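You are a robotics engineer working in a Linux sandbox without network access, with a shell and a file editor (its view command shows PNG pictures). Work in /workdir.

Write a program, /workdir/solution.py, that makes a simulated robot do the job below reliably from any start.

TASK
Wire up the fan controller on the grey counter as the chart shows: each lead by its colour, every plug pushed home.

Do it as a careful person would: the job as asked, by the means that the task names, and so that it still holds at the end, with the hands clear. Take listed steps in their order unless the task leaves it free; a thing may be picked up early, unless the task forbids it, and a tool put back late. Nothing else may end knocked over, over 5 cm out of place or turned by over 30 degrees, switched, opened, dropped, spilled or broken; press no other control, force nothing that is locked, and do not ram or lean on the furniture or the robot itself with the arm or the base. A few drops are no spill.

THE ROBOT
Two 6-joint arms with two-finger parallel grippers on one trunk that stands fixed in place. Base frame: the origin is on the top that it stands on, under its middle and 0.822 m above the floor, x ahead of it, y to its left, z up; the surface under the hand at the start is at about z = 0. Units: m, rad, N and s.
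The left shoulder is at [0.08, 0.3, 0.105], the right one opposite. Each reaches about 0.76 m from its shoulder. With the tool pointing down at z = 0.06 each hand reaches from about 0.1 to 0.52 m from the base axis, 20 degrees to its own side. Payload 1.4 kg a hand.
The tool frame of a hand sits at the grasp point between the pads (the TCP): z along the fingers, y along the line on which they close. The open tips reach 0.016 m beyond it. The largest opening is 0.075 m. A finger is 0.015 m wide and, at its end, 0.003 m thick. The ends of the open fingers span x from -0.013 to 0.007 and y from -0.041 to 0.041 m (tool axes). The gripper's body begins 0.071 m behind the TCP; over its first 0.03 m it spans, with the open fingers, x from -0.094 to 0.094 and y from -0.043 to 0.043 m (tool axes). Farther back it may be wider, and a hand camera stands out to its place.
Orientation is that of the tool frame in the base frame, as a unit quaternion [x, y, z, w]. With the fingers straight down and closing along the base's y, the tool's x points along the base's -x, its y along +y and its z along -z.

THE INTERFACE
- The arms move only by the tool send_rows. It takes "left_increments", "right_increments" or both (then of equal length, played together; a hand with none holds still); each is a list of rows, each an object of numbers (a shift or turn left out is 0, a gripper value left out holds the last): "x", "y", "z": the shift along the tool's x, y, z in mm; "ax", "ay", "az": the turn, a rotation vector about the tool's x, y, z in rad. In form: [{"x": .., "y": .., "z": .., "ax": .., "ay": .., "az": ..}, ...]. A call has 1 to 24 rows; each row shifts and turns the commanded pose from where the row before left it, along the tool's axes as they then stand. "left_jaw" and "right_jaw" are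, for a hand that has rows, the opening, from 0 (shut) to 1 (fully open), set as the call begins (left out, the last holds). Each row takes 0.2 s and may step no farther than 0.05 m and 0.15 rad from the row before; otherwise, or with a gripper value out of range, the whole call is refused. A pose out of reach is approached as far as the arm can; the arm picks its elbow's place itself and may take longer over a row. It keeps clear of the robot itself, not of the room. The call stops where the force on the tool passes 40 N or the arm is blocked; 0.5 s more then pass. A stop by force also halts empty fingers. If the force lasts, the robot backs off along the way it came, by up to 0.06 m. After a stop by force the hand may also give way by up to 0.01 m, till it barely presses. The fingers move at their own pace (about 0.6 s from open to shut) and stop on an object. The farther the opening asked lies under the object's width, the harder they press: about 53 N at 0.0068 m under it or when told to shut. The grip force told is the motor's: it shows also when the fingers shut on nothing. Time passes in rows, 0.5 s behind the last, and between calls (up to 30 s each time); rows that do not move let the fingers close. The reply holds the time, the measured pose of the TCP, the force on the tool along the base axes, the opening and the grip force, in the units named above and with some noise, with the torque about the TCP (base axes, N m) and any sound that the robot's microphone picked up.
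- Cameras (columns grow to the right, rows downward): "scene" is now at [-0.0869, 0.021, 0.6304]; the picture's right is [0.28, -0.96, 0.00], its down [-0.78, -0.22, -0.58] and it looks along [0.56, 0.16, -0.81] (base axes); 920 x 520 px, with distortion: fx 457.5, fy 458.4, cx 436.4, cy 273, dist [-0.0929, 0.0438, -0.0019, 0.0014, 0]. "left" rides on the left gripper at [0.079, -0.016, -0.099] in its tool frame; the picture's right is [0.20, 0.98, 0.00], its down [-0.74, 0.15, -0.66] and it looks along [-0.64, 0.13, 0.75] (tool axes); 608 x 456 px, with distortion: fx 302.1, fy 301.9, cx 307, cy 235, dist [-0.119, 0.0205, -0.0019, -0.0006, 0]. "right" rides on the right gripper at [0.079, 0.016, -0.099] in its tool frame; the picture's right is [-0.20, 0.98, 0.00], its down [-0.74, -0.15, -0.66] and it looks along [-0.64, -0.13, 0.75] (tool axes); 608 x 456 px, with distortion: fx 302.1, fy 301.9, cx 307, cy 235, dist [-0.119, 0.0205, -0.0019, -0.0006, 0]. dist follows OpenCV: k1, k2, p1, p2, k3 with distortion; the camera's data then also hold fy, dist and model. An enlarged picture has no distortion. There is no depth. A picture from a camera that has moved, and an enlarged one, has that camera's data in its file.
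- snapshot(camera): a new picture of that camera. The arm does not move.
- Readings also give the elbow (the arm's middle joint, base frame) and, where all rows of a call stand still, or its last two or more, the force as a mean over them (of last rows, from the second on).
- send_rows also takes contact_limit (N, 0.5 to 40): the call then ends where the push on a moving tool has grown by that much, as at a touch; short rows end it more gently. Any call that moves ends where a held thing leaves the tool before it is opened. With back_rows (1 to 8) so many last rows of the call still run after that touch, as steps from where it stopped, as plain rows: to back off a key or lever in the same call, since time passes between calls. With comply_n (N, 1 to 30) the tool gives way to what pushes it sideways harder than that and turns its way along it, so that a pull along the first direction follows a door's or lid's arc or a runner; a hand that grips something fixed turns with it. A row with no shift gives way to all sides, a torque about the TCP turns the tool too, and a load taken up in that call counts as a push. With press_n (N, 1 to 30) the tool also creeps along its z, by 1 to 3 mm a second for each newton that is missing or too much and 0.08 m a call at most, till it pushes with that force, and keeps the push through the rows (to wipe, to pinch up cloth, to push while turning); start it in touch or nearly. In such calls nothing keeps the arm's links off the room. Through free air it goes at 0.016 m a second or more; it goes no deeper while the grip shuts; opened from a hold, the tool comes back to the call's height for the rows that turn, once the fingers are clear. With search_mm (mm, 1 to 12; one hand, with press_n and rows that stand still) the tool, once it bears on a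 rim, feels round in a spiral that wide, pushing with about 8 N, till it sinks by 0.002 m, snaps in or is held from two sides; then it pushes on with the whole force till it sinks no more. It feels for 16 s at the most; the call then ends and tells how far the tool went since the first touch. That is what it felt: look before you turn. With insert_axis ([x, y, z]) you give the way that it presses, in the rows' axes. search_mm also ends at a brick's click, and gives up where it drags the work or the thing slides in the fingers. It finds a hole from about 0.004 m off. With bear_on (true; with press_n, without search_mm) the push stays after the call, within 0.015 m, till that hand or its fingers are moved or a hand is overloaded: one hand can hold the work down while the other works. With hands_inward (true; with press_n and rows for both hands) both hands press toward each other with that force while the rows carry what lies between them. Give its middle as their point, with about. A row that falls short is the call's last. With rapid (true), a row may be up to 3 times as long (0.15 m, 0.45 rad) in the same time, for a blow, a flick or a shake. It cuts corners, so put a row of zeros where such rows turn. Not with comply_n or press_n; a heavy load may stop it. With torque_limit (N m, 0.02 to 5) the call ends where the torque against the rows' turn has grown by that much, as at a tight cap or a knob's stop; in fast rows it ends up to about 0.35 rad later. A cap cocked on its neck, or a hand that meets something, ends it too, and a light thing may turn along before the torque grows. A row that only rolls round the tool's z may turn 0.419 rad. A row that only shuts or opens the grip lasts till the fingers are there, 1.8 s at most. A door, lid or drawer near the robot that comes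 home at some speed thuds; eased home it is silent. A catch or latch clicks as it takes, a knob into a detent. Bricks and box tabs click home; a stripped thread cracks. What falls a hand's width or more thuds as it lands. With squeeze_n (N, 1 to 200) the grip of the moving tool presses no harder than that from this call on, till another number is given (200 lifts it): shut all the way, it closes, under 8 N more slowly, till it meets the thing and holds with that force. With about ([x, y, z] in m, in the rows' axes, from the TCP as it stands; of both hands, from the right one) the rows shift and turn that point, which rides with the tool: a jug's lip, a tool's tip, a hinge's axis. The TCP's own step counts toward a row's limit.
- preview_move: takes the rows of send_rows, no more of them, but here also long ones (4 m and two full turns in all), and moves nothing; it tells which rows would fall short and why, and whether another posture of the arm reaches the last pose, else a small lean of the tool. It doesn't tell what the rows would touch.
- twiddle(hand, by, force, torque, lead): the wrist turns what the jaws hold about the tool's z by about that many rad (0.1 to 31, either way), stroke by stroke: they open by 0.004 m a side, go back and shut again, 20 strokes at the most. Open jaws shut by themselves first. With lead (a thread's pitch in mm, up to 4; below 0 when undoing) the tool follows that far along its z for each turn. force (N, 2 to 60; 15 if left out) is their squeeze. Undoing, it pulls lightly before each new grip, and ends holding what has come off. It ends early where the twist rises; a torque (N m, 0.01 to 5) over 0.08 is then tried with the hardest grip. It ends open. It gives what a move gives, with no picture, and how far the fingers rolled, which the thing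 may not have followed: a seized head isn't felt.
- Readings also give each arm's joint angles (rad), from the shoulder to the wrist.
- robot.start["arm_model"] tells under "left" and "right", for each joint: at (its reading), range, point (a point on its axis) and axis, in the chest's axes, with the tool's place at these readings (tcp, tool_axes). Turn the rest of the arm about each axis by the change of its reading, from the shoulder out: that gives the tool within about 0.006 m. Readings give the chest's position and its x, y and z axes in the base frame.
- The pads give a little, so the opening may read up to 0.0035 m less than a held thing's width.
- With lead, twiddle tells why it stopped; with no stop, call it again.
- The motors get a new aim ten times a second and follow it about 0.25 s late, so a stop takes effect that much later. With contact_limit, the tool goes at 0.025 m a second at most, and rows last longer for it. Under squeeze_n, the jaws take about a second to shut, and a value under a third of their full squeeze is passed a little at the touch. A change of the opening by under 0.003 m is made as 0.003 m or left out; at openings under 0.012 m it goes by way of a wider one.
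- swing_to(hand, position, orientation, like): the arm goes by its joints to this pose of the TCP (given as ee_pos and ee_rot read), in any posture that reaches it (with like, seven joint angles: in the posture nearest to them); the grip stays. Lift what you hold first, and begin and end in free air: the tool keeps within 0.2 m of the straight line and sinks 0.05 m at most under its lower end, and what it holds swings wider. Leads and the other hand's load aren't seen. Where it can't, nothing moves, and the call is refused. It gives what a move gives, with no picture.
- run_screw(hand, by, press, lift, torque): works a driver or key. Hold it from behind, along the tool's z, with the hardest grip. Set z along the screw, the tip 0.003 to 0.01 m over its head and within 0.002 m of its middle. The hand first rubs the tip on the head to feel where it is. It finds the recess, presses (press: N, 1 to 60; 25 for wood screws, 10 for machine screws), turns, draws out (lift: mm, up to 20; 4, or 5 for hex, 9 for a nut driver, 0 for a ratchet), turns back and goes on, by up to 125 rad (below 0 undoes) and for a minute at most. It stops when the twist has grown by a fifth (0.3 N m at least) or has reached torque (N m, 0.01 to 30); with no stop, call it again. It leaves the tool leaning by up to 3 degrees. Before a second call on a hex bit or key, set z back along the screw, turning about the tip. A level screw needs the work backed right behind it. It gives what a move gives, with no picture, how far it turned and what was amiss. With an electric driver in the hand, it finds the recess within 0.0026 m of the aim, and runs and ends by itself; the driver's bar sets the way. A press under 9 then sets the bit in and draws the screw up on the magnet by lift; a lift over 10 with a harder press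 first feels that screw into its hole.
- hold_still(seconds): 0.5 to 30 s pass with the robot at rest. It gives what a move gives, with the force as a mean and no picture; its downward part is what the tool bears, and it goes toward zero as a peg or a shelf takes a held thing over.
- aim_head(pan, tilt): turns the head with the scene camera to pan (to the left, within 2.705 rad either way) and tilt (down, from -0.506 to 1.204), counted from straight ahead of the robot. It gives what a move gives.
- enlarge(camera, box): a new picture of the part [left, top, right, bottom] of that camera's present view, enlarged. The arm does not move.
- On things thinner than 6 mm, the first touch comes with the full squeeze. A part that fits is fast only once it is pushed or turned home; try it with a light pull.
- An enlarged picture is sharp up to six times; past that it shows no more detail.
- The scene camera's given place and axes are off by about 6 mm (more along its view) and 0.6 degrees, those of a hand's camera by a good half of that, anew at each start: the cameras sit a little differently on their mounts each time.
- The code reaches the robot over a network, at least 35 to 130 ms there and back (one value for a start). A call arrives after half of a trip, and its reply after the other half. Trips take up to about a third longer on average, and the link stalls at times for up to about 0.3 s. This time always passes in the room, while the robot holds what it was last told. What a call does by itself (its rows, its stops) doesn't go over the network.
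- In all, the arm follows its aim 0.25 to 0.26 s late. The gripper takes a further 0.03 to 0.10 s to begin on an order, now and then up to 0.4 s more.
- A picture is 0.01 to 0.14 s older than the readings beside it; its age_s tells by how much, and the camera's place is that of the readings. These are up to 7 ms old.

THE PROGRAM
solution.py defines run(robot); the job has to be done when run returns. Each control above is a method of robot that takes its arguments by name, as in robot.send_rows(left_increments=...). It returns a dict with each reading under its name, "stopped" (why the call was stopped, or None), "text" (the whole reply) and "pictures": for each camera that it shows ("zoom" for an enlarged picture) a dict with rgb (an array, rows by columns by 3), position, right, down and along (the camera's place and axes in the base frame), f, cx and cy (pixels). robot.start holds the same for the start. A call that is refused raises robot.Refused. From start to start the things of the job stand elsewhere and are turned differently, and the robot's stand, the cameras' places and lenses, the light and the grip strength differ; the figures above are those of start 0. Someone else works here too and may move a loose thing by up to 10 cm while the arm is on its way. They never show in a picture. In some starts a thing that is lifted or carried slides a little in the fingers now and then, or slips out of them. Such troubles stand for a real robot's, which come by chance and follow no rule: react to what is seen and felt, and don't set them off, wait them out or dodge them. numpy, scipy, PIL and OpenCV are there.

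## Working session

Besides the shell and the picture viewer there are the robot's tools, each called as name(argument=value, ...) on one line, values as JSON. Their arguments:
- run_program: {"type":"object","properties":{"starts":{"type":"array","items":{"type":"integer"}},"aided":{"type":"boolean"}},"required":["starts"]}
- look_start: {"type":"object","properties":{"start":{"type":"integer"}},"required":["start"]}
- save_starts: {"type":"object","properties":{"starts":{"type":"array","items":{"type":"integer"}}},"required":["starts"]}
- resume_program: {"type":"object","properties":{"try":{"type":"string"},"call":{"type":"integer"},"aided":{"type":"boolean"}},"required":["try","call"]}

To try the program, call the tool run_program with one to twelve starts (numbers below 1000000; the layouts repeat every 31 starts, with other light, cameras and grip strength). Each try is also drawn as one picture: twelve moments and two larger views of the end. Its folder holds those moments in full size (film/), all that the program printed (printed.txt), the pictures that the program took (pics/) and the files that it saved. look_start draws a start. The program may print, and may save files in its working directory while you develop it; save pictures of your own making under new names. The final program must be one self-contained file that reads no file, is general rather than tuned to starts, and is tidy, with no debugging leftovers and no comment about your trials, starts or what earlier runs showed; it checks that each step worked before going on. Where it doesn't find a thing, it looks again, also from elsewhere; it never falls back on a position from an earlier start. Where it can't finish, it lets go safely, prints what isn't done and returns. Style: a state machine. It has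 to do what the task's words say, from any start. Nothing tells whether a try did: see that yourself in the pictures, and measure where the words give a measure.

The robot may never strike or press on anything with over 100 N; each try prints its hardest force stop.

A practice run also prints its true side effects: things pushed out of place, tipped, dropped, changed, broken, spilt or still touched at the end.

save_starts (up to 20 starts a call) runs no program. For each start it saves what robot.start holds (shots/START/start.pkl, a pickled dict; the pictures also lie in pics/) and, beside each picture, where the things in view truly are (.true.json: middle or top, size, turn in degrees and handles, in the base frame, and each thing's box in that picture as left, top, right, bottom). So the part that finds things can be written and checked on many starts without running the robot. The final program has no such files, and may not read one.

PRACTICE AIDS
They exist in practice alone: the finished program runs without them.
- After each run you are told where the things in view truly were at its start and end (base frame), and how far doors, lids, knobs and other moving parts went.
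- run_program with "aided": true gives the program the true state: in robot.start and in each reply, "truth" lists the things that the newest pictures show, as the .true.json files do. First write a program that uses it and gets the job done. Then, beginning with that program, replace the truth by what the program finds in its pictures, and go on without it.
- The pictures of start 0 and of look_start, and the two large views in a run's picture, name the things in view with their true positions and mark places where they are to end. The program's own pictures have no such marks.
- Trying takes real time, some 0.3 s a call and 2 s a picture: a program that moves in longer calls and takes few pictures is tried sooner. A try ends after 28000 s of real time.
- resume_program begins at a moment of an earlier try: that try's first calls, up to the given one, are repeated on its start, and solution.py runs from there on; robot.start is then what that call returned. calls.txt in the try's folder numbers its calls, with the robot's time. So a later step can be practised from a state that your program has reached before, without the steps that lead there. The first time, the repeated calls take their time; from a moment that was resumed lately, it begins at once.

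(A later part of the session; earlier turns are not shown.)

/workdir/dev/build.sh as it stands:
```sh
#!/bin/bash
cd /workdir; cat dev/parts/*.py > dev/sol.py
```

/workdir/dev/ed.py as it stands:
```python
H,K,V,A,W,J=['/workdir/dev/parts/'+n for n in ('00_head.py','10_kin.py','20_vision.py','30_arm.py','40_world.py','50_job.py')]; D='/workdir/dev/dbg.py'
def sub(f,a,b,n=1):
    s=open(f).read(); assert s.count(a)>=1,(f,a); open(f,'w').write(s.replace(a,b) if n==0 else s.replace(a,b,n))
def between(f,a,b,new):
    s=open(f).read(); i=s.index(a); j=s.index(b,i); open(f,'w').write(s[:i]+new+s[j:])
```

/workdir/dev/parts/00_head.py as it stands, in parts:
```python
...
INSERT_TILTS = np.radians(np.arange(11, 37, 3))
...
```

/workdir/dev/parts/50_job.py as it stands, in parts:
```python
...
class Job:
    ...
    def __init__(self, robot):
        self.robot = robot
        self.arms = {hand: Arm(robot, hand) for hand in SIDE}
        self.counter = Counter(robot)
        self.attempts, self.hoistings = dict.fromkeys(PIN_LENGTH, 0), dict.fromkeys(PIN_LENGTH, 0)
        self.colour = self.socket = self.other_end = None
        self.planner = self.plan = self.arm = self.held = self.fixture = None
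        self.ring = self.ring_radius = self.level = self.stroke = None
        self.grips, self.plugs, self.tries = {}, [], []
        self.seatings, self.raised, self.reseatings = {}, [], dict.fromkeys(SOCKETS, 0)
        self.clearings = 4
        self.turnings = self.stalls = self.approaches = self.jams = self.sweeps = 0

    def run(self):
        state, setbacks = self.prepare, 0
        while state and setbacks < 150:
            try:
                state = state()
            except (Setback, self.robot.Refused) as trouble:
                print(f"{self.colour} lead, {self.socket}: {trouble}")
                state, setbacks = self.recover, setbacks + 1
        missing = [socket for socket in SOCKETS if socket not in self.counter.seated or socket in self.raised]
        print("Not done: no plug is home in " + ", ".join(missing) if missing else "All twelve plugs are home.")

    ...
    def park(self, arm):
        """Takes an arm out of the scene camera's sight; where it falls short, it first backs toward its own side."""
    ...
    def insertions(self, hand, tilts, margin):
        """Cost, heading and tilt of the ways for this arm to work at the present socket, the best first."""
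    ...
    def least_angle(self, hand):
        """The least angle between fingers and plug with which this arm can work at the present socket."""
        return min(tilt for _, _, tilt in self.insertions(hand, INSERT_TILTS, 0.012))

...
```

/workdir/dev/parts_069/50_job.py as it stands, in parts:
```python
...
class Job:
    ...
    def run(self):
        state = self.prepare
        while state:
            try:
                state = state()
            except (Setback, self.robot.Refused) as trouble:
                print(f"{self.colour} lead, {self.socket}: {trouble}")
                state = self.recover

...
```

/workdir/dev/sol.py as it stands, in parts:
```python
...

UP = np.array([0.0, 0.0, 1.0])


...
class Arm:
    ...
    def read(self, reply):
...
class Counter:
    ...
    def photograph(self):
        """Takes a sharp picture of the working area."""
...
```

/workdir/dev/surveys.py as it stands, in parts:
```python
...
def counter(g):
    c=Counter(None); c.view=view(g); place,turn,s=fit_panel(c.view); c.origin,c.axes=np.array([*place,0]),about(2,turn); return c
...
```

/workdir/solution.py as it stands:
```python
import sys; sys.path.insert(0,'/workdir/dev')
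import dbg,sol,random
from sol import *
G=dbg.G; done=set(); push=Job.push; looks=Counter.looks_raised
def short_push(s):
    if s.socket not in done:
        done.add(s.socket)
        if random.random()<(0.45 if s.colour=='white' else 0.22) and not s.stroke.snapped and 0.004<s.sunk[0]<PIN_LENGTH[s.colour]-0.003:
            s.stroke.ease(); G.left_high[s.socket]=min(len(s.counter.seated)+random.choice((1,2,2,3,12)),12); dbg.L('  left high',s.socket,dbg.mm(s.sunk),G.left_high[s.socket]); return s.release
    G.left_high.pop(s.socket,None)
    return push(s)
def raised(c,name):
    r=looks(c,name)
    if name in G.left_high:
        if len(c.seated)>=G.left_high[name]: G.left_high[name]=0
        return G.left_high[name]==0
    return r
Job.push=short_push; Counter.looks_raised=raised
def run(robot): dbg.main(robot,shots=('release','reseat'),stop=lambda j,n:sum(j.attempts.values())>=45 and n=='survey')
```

```bash
cd /workdir && sed -n 420,590p dev/parts/50_job.py
```

```text
        """The way from the pin's tip to the middle of the socket's face."""
        return self.ring - self.arm.place - self.axes @ self.held.tip

    @property
    def depth(self):
        return self.to_hole[2]

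    @property
    def miss(self):
        return norm(self.to_hole[:2])

    @property
    def sunk(self):
        """How deep the pin looks to be in the hole and how far beside it, whatever their distances from the camera."""
        axis, sight = self.axes @ self.held.axis, self.ring - self.camera
        along, _, aside = np.linalg.solve(np.column_stack([axis, sight, unit(np.cross(axis, sight))]), self.to_hole)
        return -along, abs(aside)

    @property
    def way_in(self):
        """Straight down; after a jam a little to and fro in the one direction that the camera judges less well."""
        return unit(0.07 * (0, 0, 1, -1)[self.jams % 4] * direction(bearing(self.axes[:, 0])) - UP)

    @property
    def lean(self):
        """How far the pin points from its way in."""
        return norm(self.axes @ self.held.axis - self.way_in)

    # ---- states

    def prepare(self):
        for arm in self.arms.values():
            arm.calibrate()
            self.park(arm)
        for pan, tilt in ((0.28, 0.98), (0.2, 0.9), (0.36, 1.04)):
            self.counter.aim(pan, tilt)
            if self.counter.find_devices():
                return self.survey
        print("The controller and its devices were not found.")
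        return None

    def survey(self):
        """Sees which plugs are in their sockets, chooses the next empty one and finds a plug for it."""
        counter = self.counter
        for arm in self.arms.values():
            self.park(arm)
        counter.photograph()
        if not counter.seated and (state := self.untangle()):
            return state
        if self.clearings:
            return self.clear_away
        for name in [name for name in counter.seated if counter.looks_empty(name)]:
            print(f"The plug in {name} has come out.")
            del counter.seated[name]
        self.raised = [name for name in counter.seated if counter.looks_raised(name)]
        ends = [(colour, socket, other) for colour, *pair in WIRING for socket, other in (pair, pair[::-1])]
        for self.colour, self.socket, self.other_end in ends:
            if self.socket in self.raised and self.reseatings[self.socket] < 3:
                return self.reseat
        empty = [end for end in ends if end[1] not in counter.seated and self.attempts[end[0]] < 20]
        if not empty:
            return self.finish
        self.colour, self.socket, self.other_end = min(empty, key=lambda entry: self.attempts[entry[0]] // 14)
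        self.attempts[self.colour] += 1
        self.grips = self.seating_grips()
        plugs = [plug for plug in self.find_plugs() if self.tries_at(plug) < 4]
        if self.other_end not in counter.seated and len(plugs) > 1 and self.attempts[self.colour] < 7:
            pair = plugs[:2]
            if state := self.choose(self.plans, filter(self.leaves_well, pair)) or self.choose(self.spread_plans, pair):
                return state
        return self.choose(self.plans, plugs) or self.search

    def untangle(self):
        """Gets ready to hoist a lead that lies under one that is to be wired after it; else None."""
        colours = [colour for colour, *_ in WIRING]
        for index, (self.colour, self.socket, self.other_end) in reversed(list(enumerate(WIRING))):
            if self.hoistings[self.colour] < 3 and self.counter.covered(self.colour, colours[index + 1:]):
                rear = sorted(self.find_plugs()[:2], key=lambda plug: plug.centre[0])[-1:]
                if state := self.choose(self.hoist_plans, rear):
                    self.hoistings[self.colour] += 1
                    return state
        return None

    def clear_away(self):
        """Takes the plugs that lie behind the controller's right end into the open, before arches hang over them."""
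        for self.colour, self.socket, self.other_end in WIRING[2:]:
            for plug in sorted(self.find_plugs()[:2], key=lambda plug: plug.centre[0]):
                x, y, _ = self.counter.to_panel(plug.centre)
                if plug.score > 0.72 and x > 0.04 and -0.32 < y < 0 and (state := self.choose(self.clearing_plans, [plug])):
                    self.clearings -= 1
                    return state
        self.clearings = 0
        self.tries.clear()
        return self.survey

    def search(self):
        """Looks for the plug with the hand cameras, from above and behind the cases; else it is drawn out by its cable."""
        counter = self.counter
        stations = counter.to_base([(0.11, 0.17, 0), (0.11, 0, 0), (0.11, -0.24, 0), (-0.1, 0.22, 0), (-0.1, -0.15, 0)])
        doubtful = []
        for station in sorted(stations, key=lambda station: norm(station - counter.socket(self.socket))):
            arm, posture = self.lookout(station)
            self.use(arm)
            if not arm.follow([at_height(arm.hand, arm.posture, LOOKOUT_HEIGHT + 0.02), posture]):
                raise Setback("the arm was stopped on its way")
            view = arm.look_round()
            grey = arm.grey * np.median(view.rgb) / arm.grey.mean()
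            plugs = [plug for plug in counter.loose_plugs(self.colour, view, view.colour_map(self.colour, grey), grey)
                     if self.tries_at(plug) < 3]
            if state := self.choose(self.plans, [plug for plug in plugs if plug.score > 0.8]):
                return state
            doubtful += plugs
        self.attempts[self.colour] += 1
        if state := self.choose(self.tug_plans, [None]) or self.choose(self.plans, doubtful):
            return state
        raise Setback("no plug is seen where a hand can take it")

    def pick(self):
        """Comes down over the plug in steps, looking each time, and takes it near its rear end."""
        arm, planned, grip = self.arm, self.plan.plug, self.plan.grip
        expected = Plug(arm.own_place(planned.centre), planned.axis)
        place, axes = expected.grasp(grip)
        self.travel(place - 0.05 * axes[:, 2], axes, opening=PICK_OPENING)
        plug = self.sight_plug(expected, 400, (0.024, 0.6, 0.005), (0.06, np.pi, 0.01))
        shift = plug.centre - expected.centre
        found = Plug(planned.centre + shift * (norm(shift) > 0.018), plug.axis)
        awkward = self.awkwardness(found, grip) > self.awkwardness(planned, grip) + 0.3
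        if plug.score > 0.63 and planned.score < 1 and (awkward or plug.axis @ planned.axis < 0.95):
            first_try = self.tries.pop()
            if state := self.choose(self.planner, [found]):
                return state
            self.tries.append(first_try)
        if norm(shift) > 0.018 and self.awkwardness(found, grip) == np.inf:
            raise Setback("the plug is not where the hand can take it")
        for height, width in ((0.022, 220), (0.012, 200), (0.012, 200), (0.012, 200)):
            if plug.score < 0.63:
                raise Setback("the plug is not where it was")
            place = self.hover(plug, grip, height)
            if height < 0.02:
                arm.lower(place - 0.004 * UP)
            seen = self.sight_plug(plug, width, (0.012, 0.3, 0.003), (0.025, 0.6, 0.008))
            plug = seen if seen.score > 0.6 or height > 0.02 else plug
            if height < 0.02:
                error = plug.grasp(grip)[0] - arm.place
                if error[2] > -0.0035 and abs(error @ plug.axis) < 0.0035 and norm(error[:2]) < 0.006:
                    break
                if -0.013 < error[2] < -0.0035:
                    arm.grip(2 * PICK_OPENING)  # wipes aside what lies under a finger
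                arm.shift(0.014 * UP)
        else:
            raise Setback("the fingers do not get down round the plug")
        arm.grip(0, squeeze_n=FIRM_GRIP)
        if not arm.holds_plug():
            raise Setback("the fingers missed the plug")
        if norm(offset := plug.centre - planned.centre) < 0.03:
            arm.offsets.append((planned.centre, offset))
        arm.rise(0.04)
        if self.plan.rest:
            return self.lay_down
        self.sight_held(np.array([REACH - 0.001, -0.004, 0, np.pi / 2 - grip.tilt - plug.dip, 0, 0]), DOUBT_TAKEN)
        return self.stand

    def tug(self):
        """Takes the lead by its cable."""
        arm, planned, grip = self.arm, self.plan.plug, self.plan.grip
        cable = Cable(arm.own_place(planned.centre), planned.axis)
        place, axes = cable.grasp(grip)
        self.travel(place - 0.05 * axes[:, 2], axes, opening=PICK_OPENING)
        for height, reach in ((0.022, 0.03), (0.012, 0.012)):
            view = arm.look_at(cable.centre, 300)
            mask = view.colour_map(self.colour, arm.grey * np.median(view.rgb) / arm.grey.mean())
```

```bash
cd /workdir && cat dev/parts/30_arm.py; sed -n 1,50p dev/parts/40_world.py
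```

```text
# --------------------------------------------------------------------------- the arms

def enlarge(robot, camera, box):
    reply = robot.enlarge(camera=camera, box=[int(round(edge)) for edge in box])
    return View.of(reply["pictures"]["zoom"])


def close_up(robot, camera, lens, point, width):
    """An enlargement round a point, that many of the camera's pixels wide."""
    size = np.array(lens.rgb.shape[1::-1], float)
    half = size * min(width / size[0], 1) / 2
    middle = np.clip(lens.project(point), half, size - half)
    return enlarge(robot, camera, [*(middle - half), *(middle + half)])


def mosaic(robot, camera, low, high):
    """The part of a camera's view between two corners, taken in four enlargements."""
    size = (high - low) * 0.51
    return stitch([enlarge(robot, camera, [*corner, *(corner + size)]) for corner in product(*zip(low, high - size))])


class Arm:
    """One arm: its readings, the pose that it was last told, and its hand camera."""

    def __init__(self, robot, hand):
        self.robot, self.hand = robot, hand
        self.heard = ""
        self.read(robot.start)
        self.told = self.place, self.axes
        picture = robot.start["pictures"][hand]
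        lens = View.of(picture)
        self.lens = View(lens.rgb, (lens.origin - self.place) @ self.axes, lens.axes @ self.axes, lens.focal, lens.centre)
        self.grey = None
        self.offsets = []  # places as the scene camera gave them, and how far off this hand found them
        self.parked = False

    def read(self, reply):
        hand, side = self.hand, SIDE[self.hand]
        self.place = np.array(reply[hand + "_ee_pos"], float)
        self.axes = Rotation.from_quat(reply[hand + "_ee_rot"]).as_matrix()
        self.force = np.array(reply[hand + "_wrist_force"], float)
        self.opening = reply[hand + "_gripper_width"]
        self.angles = angles = list(reply[hand + "_joint angles"])
        self.joints = np.array([-side * angles[0], angles[1], angles[3], angles[4],
                                -side * (angles[5] - np.pi / 2), -side * angles[6]])
        self.stopped = reply.get("stopped")
        self.heard += "".join(line for line in reply.get("text", "").splitlines() if line.startswith("heard"))

    @property
    def posture(self):
        """The joint angles that the arm was last told."""
        joints = inverse(self.hand, *self.told, -0.5)
        return self.joints if joints is None else joints

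    def play(self, poses, step, rest=0, opening=None, **options):
        """Leads the tool along straight lines through poses; False if it was stopped or fell short."""
        if opening is not None:
            options[self.hand + "_jaw"] = opening / FULL_OPENING
        path = [self.told]
        for place, axes in poses:
            start, start_axes = path[-1]
            turn = Rotation.from_matrix(start_axes.T @ axes).as_rotvec()
            count = int(np.ceil(max(norm(place - start) / step, norm(turn) / 0.14)))
            path += [(start + (place - start) * part, start_axes @ Rotation.from_rotvec(turn * part).as_matrix())
                     for part in np.arange(1, count + 1) / max(count, 1)]
        path += path[-1:] * rest
        return all(self.send(path[first:first + 25], options) for first in range(0, len(path) - 1, 24))

    def send(self, path, options):
        rows = [dict(zip(("x", "y", "z", "ax", "ay", "az"), map(float, [
            *(end[0] - start[0]) @ start[1] * 1000, *Rotation.from_matrix(start[1].T @ end[1]).as_rotvec()])))
                for start, end in zip(path, path[1:])]
        reply = self.robot.send_rows(**{self.hand + "_increments": rows}, **options)
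        self.read(reply)
        self.told, self.parked = path[-1], False
        if "out of reach" in reply["text"]:
            self.told = self.place, self.axes
            return False
        if self.stopped:
            named = re.search(r"stopped in row (\d+)", reply["text"])
            row = max(int(named[1]), 1) if named else len(rows)
            (start, _), (end, axes) = path[row - 1:row + 1]
            line = unit(end - start)
            self.told = end + line * (line @ (self.place - end)), axes
        return not self.stopped

    def shift(self, offset, turn=np.eye(3), step=0.02, **options):
        """Shifts and turns the told pose (base axes)."""
        return self.play([(self.told[0] + offset, turn @ self.told[1])], step, **options)

    def rise(self, height, step=0.01):
        """Lifts the tool; the hand swings outward where the wrist could not follow otherwise."""
        return self.follow([at_height(self.hand, self.posture, self.told[0][2] + height)], step)

    def where(self, point):
        """Where the readings put a point of the tool."""
        return self.place + self.axes @ point

    def steer(self, point, goal, turn=np.eye(3), step=0.004):
        """Takes a point of the tool from where the readings put it to a goal."""
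        return self.shift(goal - self.place - turn @ self.axes @ point, turn, step, rest=1)

    def lower(self, place):
        """Lowers the tool toward a place in short steps; False if it comes to bear on something."""
        resting, way = self.force[2], place - self.place
        count = int(np.ceil(norm(way) / 0.004))
        for _ in range(count):
            if not self.shift(way / count) or self.force[2] - resting > TOUCH_FORCE:
                return False
        return True

    def grip(self, opening, **options):
        self.play([], 1, rest=4, opening=opening, **options)

    def follow(self, postures, step=0.03, **options):
        """Goes through postures along straight lines of the joints."""
        poses = []
        for start, end in zip([self.posture, *postures], postures):
            for count in range(1, 200):
                leg = [forward(self.hand, start + (end - start) * part / count) for part in range(count + 1)]
                if all(norm(a[0] - b[0]) < step and np.trace(a[1].T @ b[1]) > 1 + 2 * np.cos(0.13)
                       for a, b in zip(leg, leg[1:])):
                    break
            poses += leg[1:]
        return self.play(poses, step, **options)

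    def align(self, posture):
        """Goes by the joints to a posture close by, which makes the told pose exact again after any stop."""
        place, axes = forward(self.hand, posture)
        with suppress(self.robot.Refused):
            self.read(self.robot.swing_to(hand=self.hand, position=place.tolist(), like=self.angles,
                                          orientation=Rotation.from_matrix(axes).as_quat().tolist()))
            self.told = place, axes

    def solve(self, place, axes):
        joints = inverse(self.hand, place, axes, -0.05)
        if joints is None:
            raise Setback("the place is out of reach")
        return joints

    def settle(self, offset, turn=np.eye(3)):
        """Shifts and turns the tool finely: each joint arrives as if the hand sank, so that it always lags alike."""
        place, axes = self.told[0] + offset, turn @ self.told[1]
        joints = self.solve(place, axes)
        rising = self.solve(place + 0.006 * UP, axes) - joints
        run_up = np.where(rising < -1e-6, -1, 1) * np.maximum(abs(rising), 2.5 * JOINT_LAG)
        return self.follow([joints + run_up, joints], step=0.004, rest=2)

    def bear(self, place, axes, point, force):
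        """Goes toward a pose with the soft wrist braced for a downward push of a point of the tool."""
        joints = self.solve(place, axes)
        joints[3:] -= force * jacobian(self.hand, joints, point)[2, 3:] / WRIST_STIFFNESS
        return self.follow([joints], step=0.003, rest=1)

    def own_place(self, place):
        """Where this arm's readings will put a place that the scene camera gave."""
        weights = [1 / (0.05 ** 2 + norm(place - seen) ** 2) for seen, _ in self.offsets]
        return place + sum(weight * offset for weight, (_, offset) in zip(weights, self.offsets)) / (5 + sum(weights))

    def holds_plug(self):
        return 0.0075 < self.opening < 0.0135

    def look(self, point, width):
        """A close-up of a point, both in the tool frame."""
        view = close_up(self.robot, self.hand, self.lens, point, width)
        return View(view.rgb, self.lens.origin, self.lens.axes, view.focal, view.centre)

    def in_base(self, view, axes):
        return View(view.rgb, self.place + axes @ view.origin, view.axes @ axes.T, view.focal, view.centre)

    def look_at(self, point, width):
        return self.in_base(self.look((point - self.place) @ self.axes, width), self.axes)

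    def look_round(self):
        """All that the hand camera sees, in the base frame."""
        view = mosaic(self.robot, self.hand, np.zeros(2), np.array(self.lens.rgb.shape[1::-1]))
        return self.in_base(View(view.rgb, self.lens.origin, self.lens.axes, view.focal, view.centre), self.axes)

    def calibrate(self):
        """Finds the hand camera's true place and the counter's colour in it, over three backgrounds."""
        side, views, greys = SIDE[self.hand], [], []
        for x, y in ((0.30, 0.28), (0.27, 0.26), (0.24, 0.24), (0.27, 0.20), (0.30, 0.16)):
            place, axes = np.array([x, y * side, 0.13]), tool_axes(-side * 1.9, 0.15)
            self.follow([self.solve(place, axes)], opening=FULL_OPENING)
            views.append(self.look(PINCH, 270))
            greys.append(np.median(views[-1].rgb[:150].reshape(-1, 3), axis=0))
            if len(views) >= 2:
                origin, score = fit_hand_camera(views)
                if score > 0.55:
                    self.lens.origin = origin
                    break
        self.grey = np.median(greys, axis=0)


class Stroke:
    """A straight push of a pin's tip in steps of two millimetres, from a start that the arm may already be under."""

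    def __init__(self, arm, tip, gap, under=0.0):
        self.arm, self.tip, self.travel = arm, tip, under + gap - 0.001
        self.start, self.axes, self.resting = arm.told[0] + under * UP, arm.told[1], arm.force[2]
        self.force, self.touched, arm.heard = 0, False, ""

    @property
    def snapped(self):
        return "snap" in self.arm.heard

    def advance(self, steps, limit):
        """Goes on by that many steps at most; True if the force has reached its limit. A snap lowers the limit."""
        for _ in range(steps):
            self.travel += 0.002
            self.arm.bear(self.start - self.travel * UP, self.axes, self.tip, (self.force + 3) * self.touched)
            self.force = self.arm.force[2] - self.resting
            self.touched |= self.force > TOUCH_FORCE
            if self.arm.stopped or self.force > min(limit, HOME_FORCE if self.snapped else limit):
                return True
        return False

    def ease(self):
        """Takes the load off and leaves the pin where it is."""
        for _ in range(4):
            self.travel -= max(0.0005 * self.force, 0.001)
            self.arm.bear(self.start - self.travel * UP, self.axes, self.tip, 0)
            self.force = self.arm.force[2] - self.resting
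            if self.force < 1.5:
                break


# --------------------------------------------------------------------------- the counter

@dataclass
class Grip:
    """A hand's way to take a plug: tilted along it, rolled round it, the pin toward the camera's side unless flipped."""
    hand: str
    tilt: float
    roll: float = 0.0
    flipped: bool = False


class Plug:
    """A loose plug: the middle of its body, where its pin points and how far that dips."""
    radius, pinch = RADIUS, REACH - BODY / 2

    def __init__(self, centre, axis, score=1.0):
        self.centre, self.heading, self.score = centre, bearing(axis), score
        self.dip = np.arcsin(-axis[2]) if axis[2] < -0.42 else 0.0
        self.axis = direction(self.heading, -self.dip)

    def grasp(self, grip):
        """The tool pose that takes it, with the fingers' ends down on what it lies on."""
        axes = tool_axes(self.heading + np.pi * grip.flipped, grip.tilt)
        axes = Rotation.from_rotvec(grip.roll * direction(self.heading)).as_matrix() @ axes
        pinch = self.centre - self.axis * (0 if grip.flipped else self.pinch)
        lowest = ((FINGER_ENDS - PINCH) @ axes[2]).min()
        return pinch - axes @ PINCH - (0 if self.dip else lowest + self.radius) * UP, axes


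class Cable(Plug):
    """A straight piece of a lead's cable, by which a plug that the fingers cannot get round is drawn into the open."""
    radius, pinch = CABLE_RADIUS, 0

    def carried(self, plug, rest):
        """Where it goes as that plug goes to rest."""
        turn = about(2, rest.heading - plug.heading)
        centre = rest.centre + turn @ (self.centre - plug.centre)
        return Cable(np.array([*centre[:2], self.radius]), turn @ self.axis)


class Counter:
    """What the scene camera knows: the devices, the seated plugs and the loose leads."""

    def __init__(self, robot):
        self.robot = robot
        self.origin = self.axes = self.view = self.grey = self.lens = None
        self.fixed_colours, self.maps, self.holes, self.seated = {}, {}, {}, {}
```

```bash
cd /workdir && cat > /tmp/e.py <<'E'
import sys; sys.path.insert(0,'dev')
from ed import *
sub(J,"return min(tilt for _, _, tilt in self.insertions(hand, INSERT_TILTS, 0.012))","return min((tilt for _, _, tilt in self.insertions(hand, INSERT_TILTS, 0.012)), default=INSERT_TILTS[-1])")
sub(J,"""        self.clearings = 4
""","""        self.clearings, self.setbacks = 4, 0
""")
sub(J,"""        state, setbacks = self.prepare, 0
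        while state and setbacks < 150:
""","""        state = self.prepare
        while state and self.setbacks < MOST_SETBACKS + 10:  # the last few are left for letting go
""")
sub(J,"state, setbacks = self.recover, setbacks + 1","state, self.setbacks = self.recover, self.setbacks + 1")
sub(J,"""        counter = self.counter
        for arm in self.arms.values():
            self.park(arm)
        counter.photograph()
""","""        counter = self.counter
        if self.setbacks >= MOST_SETBACKS:
            return self.finish
        for arm in self.arms.values():
            self.park(arm)
        counter.photograph()
""")
sub(H,"""UP = np.array([0.0, 0.0, 1.0])
""","""MOST_SETBACKS = 150
UP = np.array([0.0, 0.0, 1.0])
""")
E
python /tmp/e.py; grep -n "def recover" -A4 dev/parts/50_job.py; grep -n "def prepare" -A12 dev/parts/50_job.py; sed -n 75,130p dev/parts/20_vision.py
```

```text
845:    def recover(self):
846-        """Lifts the hand clear; a plug that it still holds goes back on the open counter."""
847-        arm, plan = self.arm, self.plan
848-        if not arm or arm.parked:
849-            return self.survey
450:    def prepare(self):
451-        for arm in self.arms.values():
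452-            arm.calibrate()
453-            self.park(arm)
454-        for pan, tilt in ((0.28, 0.98), (0.2, 0.9), (0.36, 1.04)):
455-            self.counter.aim(pan, tilt)
456-            if self.counter.find_devices():
457-                return self.survey
458-        print("The controller and its devices were not found.")
459-        return None
460-
461-    def survey(self):
462-        """Sees which plugs are in their sockets, chooses the next empty one and finds a plug for it."""
    width, height = ((high - low) * focal).astype(int)
    rgb = np.zeros((height, width, 3), np.float32)
    for view in views:
        scale = focal / view.focal
        placing = np.column_stack([scale * np.eye(2), -low * focal - scale * view.centre])
        part = cv2.warpAffine(view.rgb + 1, placing, (width, height), borderValue=(np.nan,) * 3)
        inside = np.isfinite(part[..., 0])
        shared = inside & (rgb[..., 0] > 0)
        rgb[inside] = part[inside] * (np.median(rgb[shared] / part[shared], axis=0) if shared.any() else 1)
    return View(rgb, views[0].origin, views[0].axes, focal, -low * focal)


def sample(image, pixels):
    """The image's values at any array of pixels."""
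    count = pixels.size // 2
    rows = np.zeros((-(-count // 1024), 1024, 2), np.float32)
    rows.reshape(-1, 2)[:count] = pixels.reshape(-1, 2)
    values = cv2.remap(image, rows, None, cv2.INTER_LINEAR).reshape(-1, *image.shape[2:])
    return values[:count].reshape(pixels.shape[:-1] + image.shape[2:])


def widen(edges, sigma):
    """An edge map whose edges are felt from farther off; crowded ones count no more than one."""
    tensor = cv2.GaussianBlur(edges, (0, 0), sigma) * np.float32(np.hypot(1, sigma / 1.2))
    return tensor / np.maximum(tensor[..., :1] + tensor[..., 2:], 1)


def edge_support(edges, starts, ends, count):
    """Mean edge strength along image segments, counting only edges that run along them."""
    steps = (np.arange(count)[:, None] + 0.5) / count
    tensor = sample(edges, starts[..., None, :] + (ends - starts)[..., None, :] * steps).mean(axis=-2)
    dx, dy = np.moveaxis(unit(ends - starts), -1, 0)
    return tensor[..., 0] * dy * dy - 2 * tensor[..., 1] * dx * dy + tensor[..., 2] * dx * dx


def climb(score, start, spread, rounds=10, count=160):
    """Cross-entropy search for the parameters with the highest score."""
    random = np.random.default_rng(1)
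    best = mean = np.array(start, float)
    spread = np.array(spread, float)
    shape, top = np.eye(len(mean)), -np.inf
    for _ in range(rounds):
        steps = random.standard_normal((count, len(mean))) @ np.linalg.cholesky(shape).T
        trials = np.vstack([best, mean, mean + steps * spread])
        scores = score(trials)
        order = np.argsort(-scores)[:count // 7]
        best, top = trials[order[0]], scores[order[0]]
        offsets = (trials[order] - mean) / spread
        shape = 0.25 * shape + 0.75 * offsets.T @ offsets / len(order) + 1e-10 * np.eye(len(mean))
        mean = trials[order].mean(axis=0)
    return best, top


# --------------------------------------------------------------------------- plugs in pictures

def facing_frame(view, centres, axes):
```

```bash
cd /workdir && cat > /tmp/e.py <<'E'
import sys; sys.path.insert(0,'dev')
from ed import *
sub(J,"""        if not arm or arm.parked:
            return self.survey
""","""        if not arm or arm.parked:
            return self.survey if self.counter.fixed_colours else self.prepare
""")
E
python /tmp/e.py; sh dev/build.sh; cp dev/sol.py solution.py; python -c "import solution; print('ok')"; awk 'length>125{print FNR": "length}' solution.py; grep -n "open(\|pickle\|import " solution.py; python - <<'E'
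import ast,re
src=open('/workdir/solution.py').read(); t=ast.parse(src)
names=set()
for n in ast.walk(t):
    if isinstance(n,(ast.FunctionDef,ast.ClassDef)): names.add(n.name)
for n in t.body:
    if isinstance(n,ast.Assign):
        for x in ast.walk(n.targets[0]):
            if isinstance(x,ast.Name): names.add(x.id)
print('unused:',[n for n in names if len(re.findall(r'\b'+n+r'\b',src))<2])
E
rm -rf dev/parts_075; cp -r dev/parts dev/parts_075; rm -rf __pycache__
```

```text
ok
2:import re
3:from contextlib import suppress
4:from dataclasses import dataclass, replace
5:from itertools import combinations, pairwise, permutations, product
7:import cv2
8:import numpy as np
9:from numpy.linalg import norm
10:from scipy.spatial.transform import Rotation
1104:    def in_the_open(self, plug):
1471:        return self.counter.in_the_open(other) and (far and not clinging or norm(other.centre - plug.centre) > 0.11)
unused: []
```

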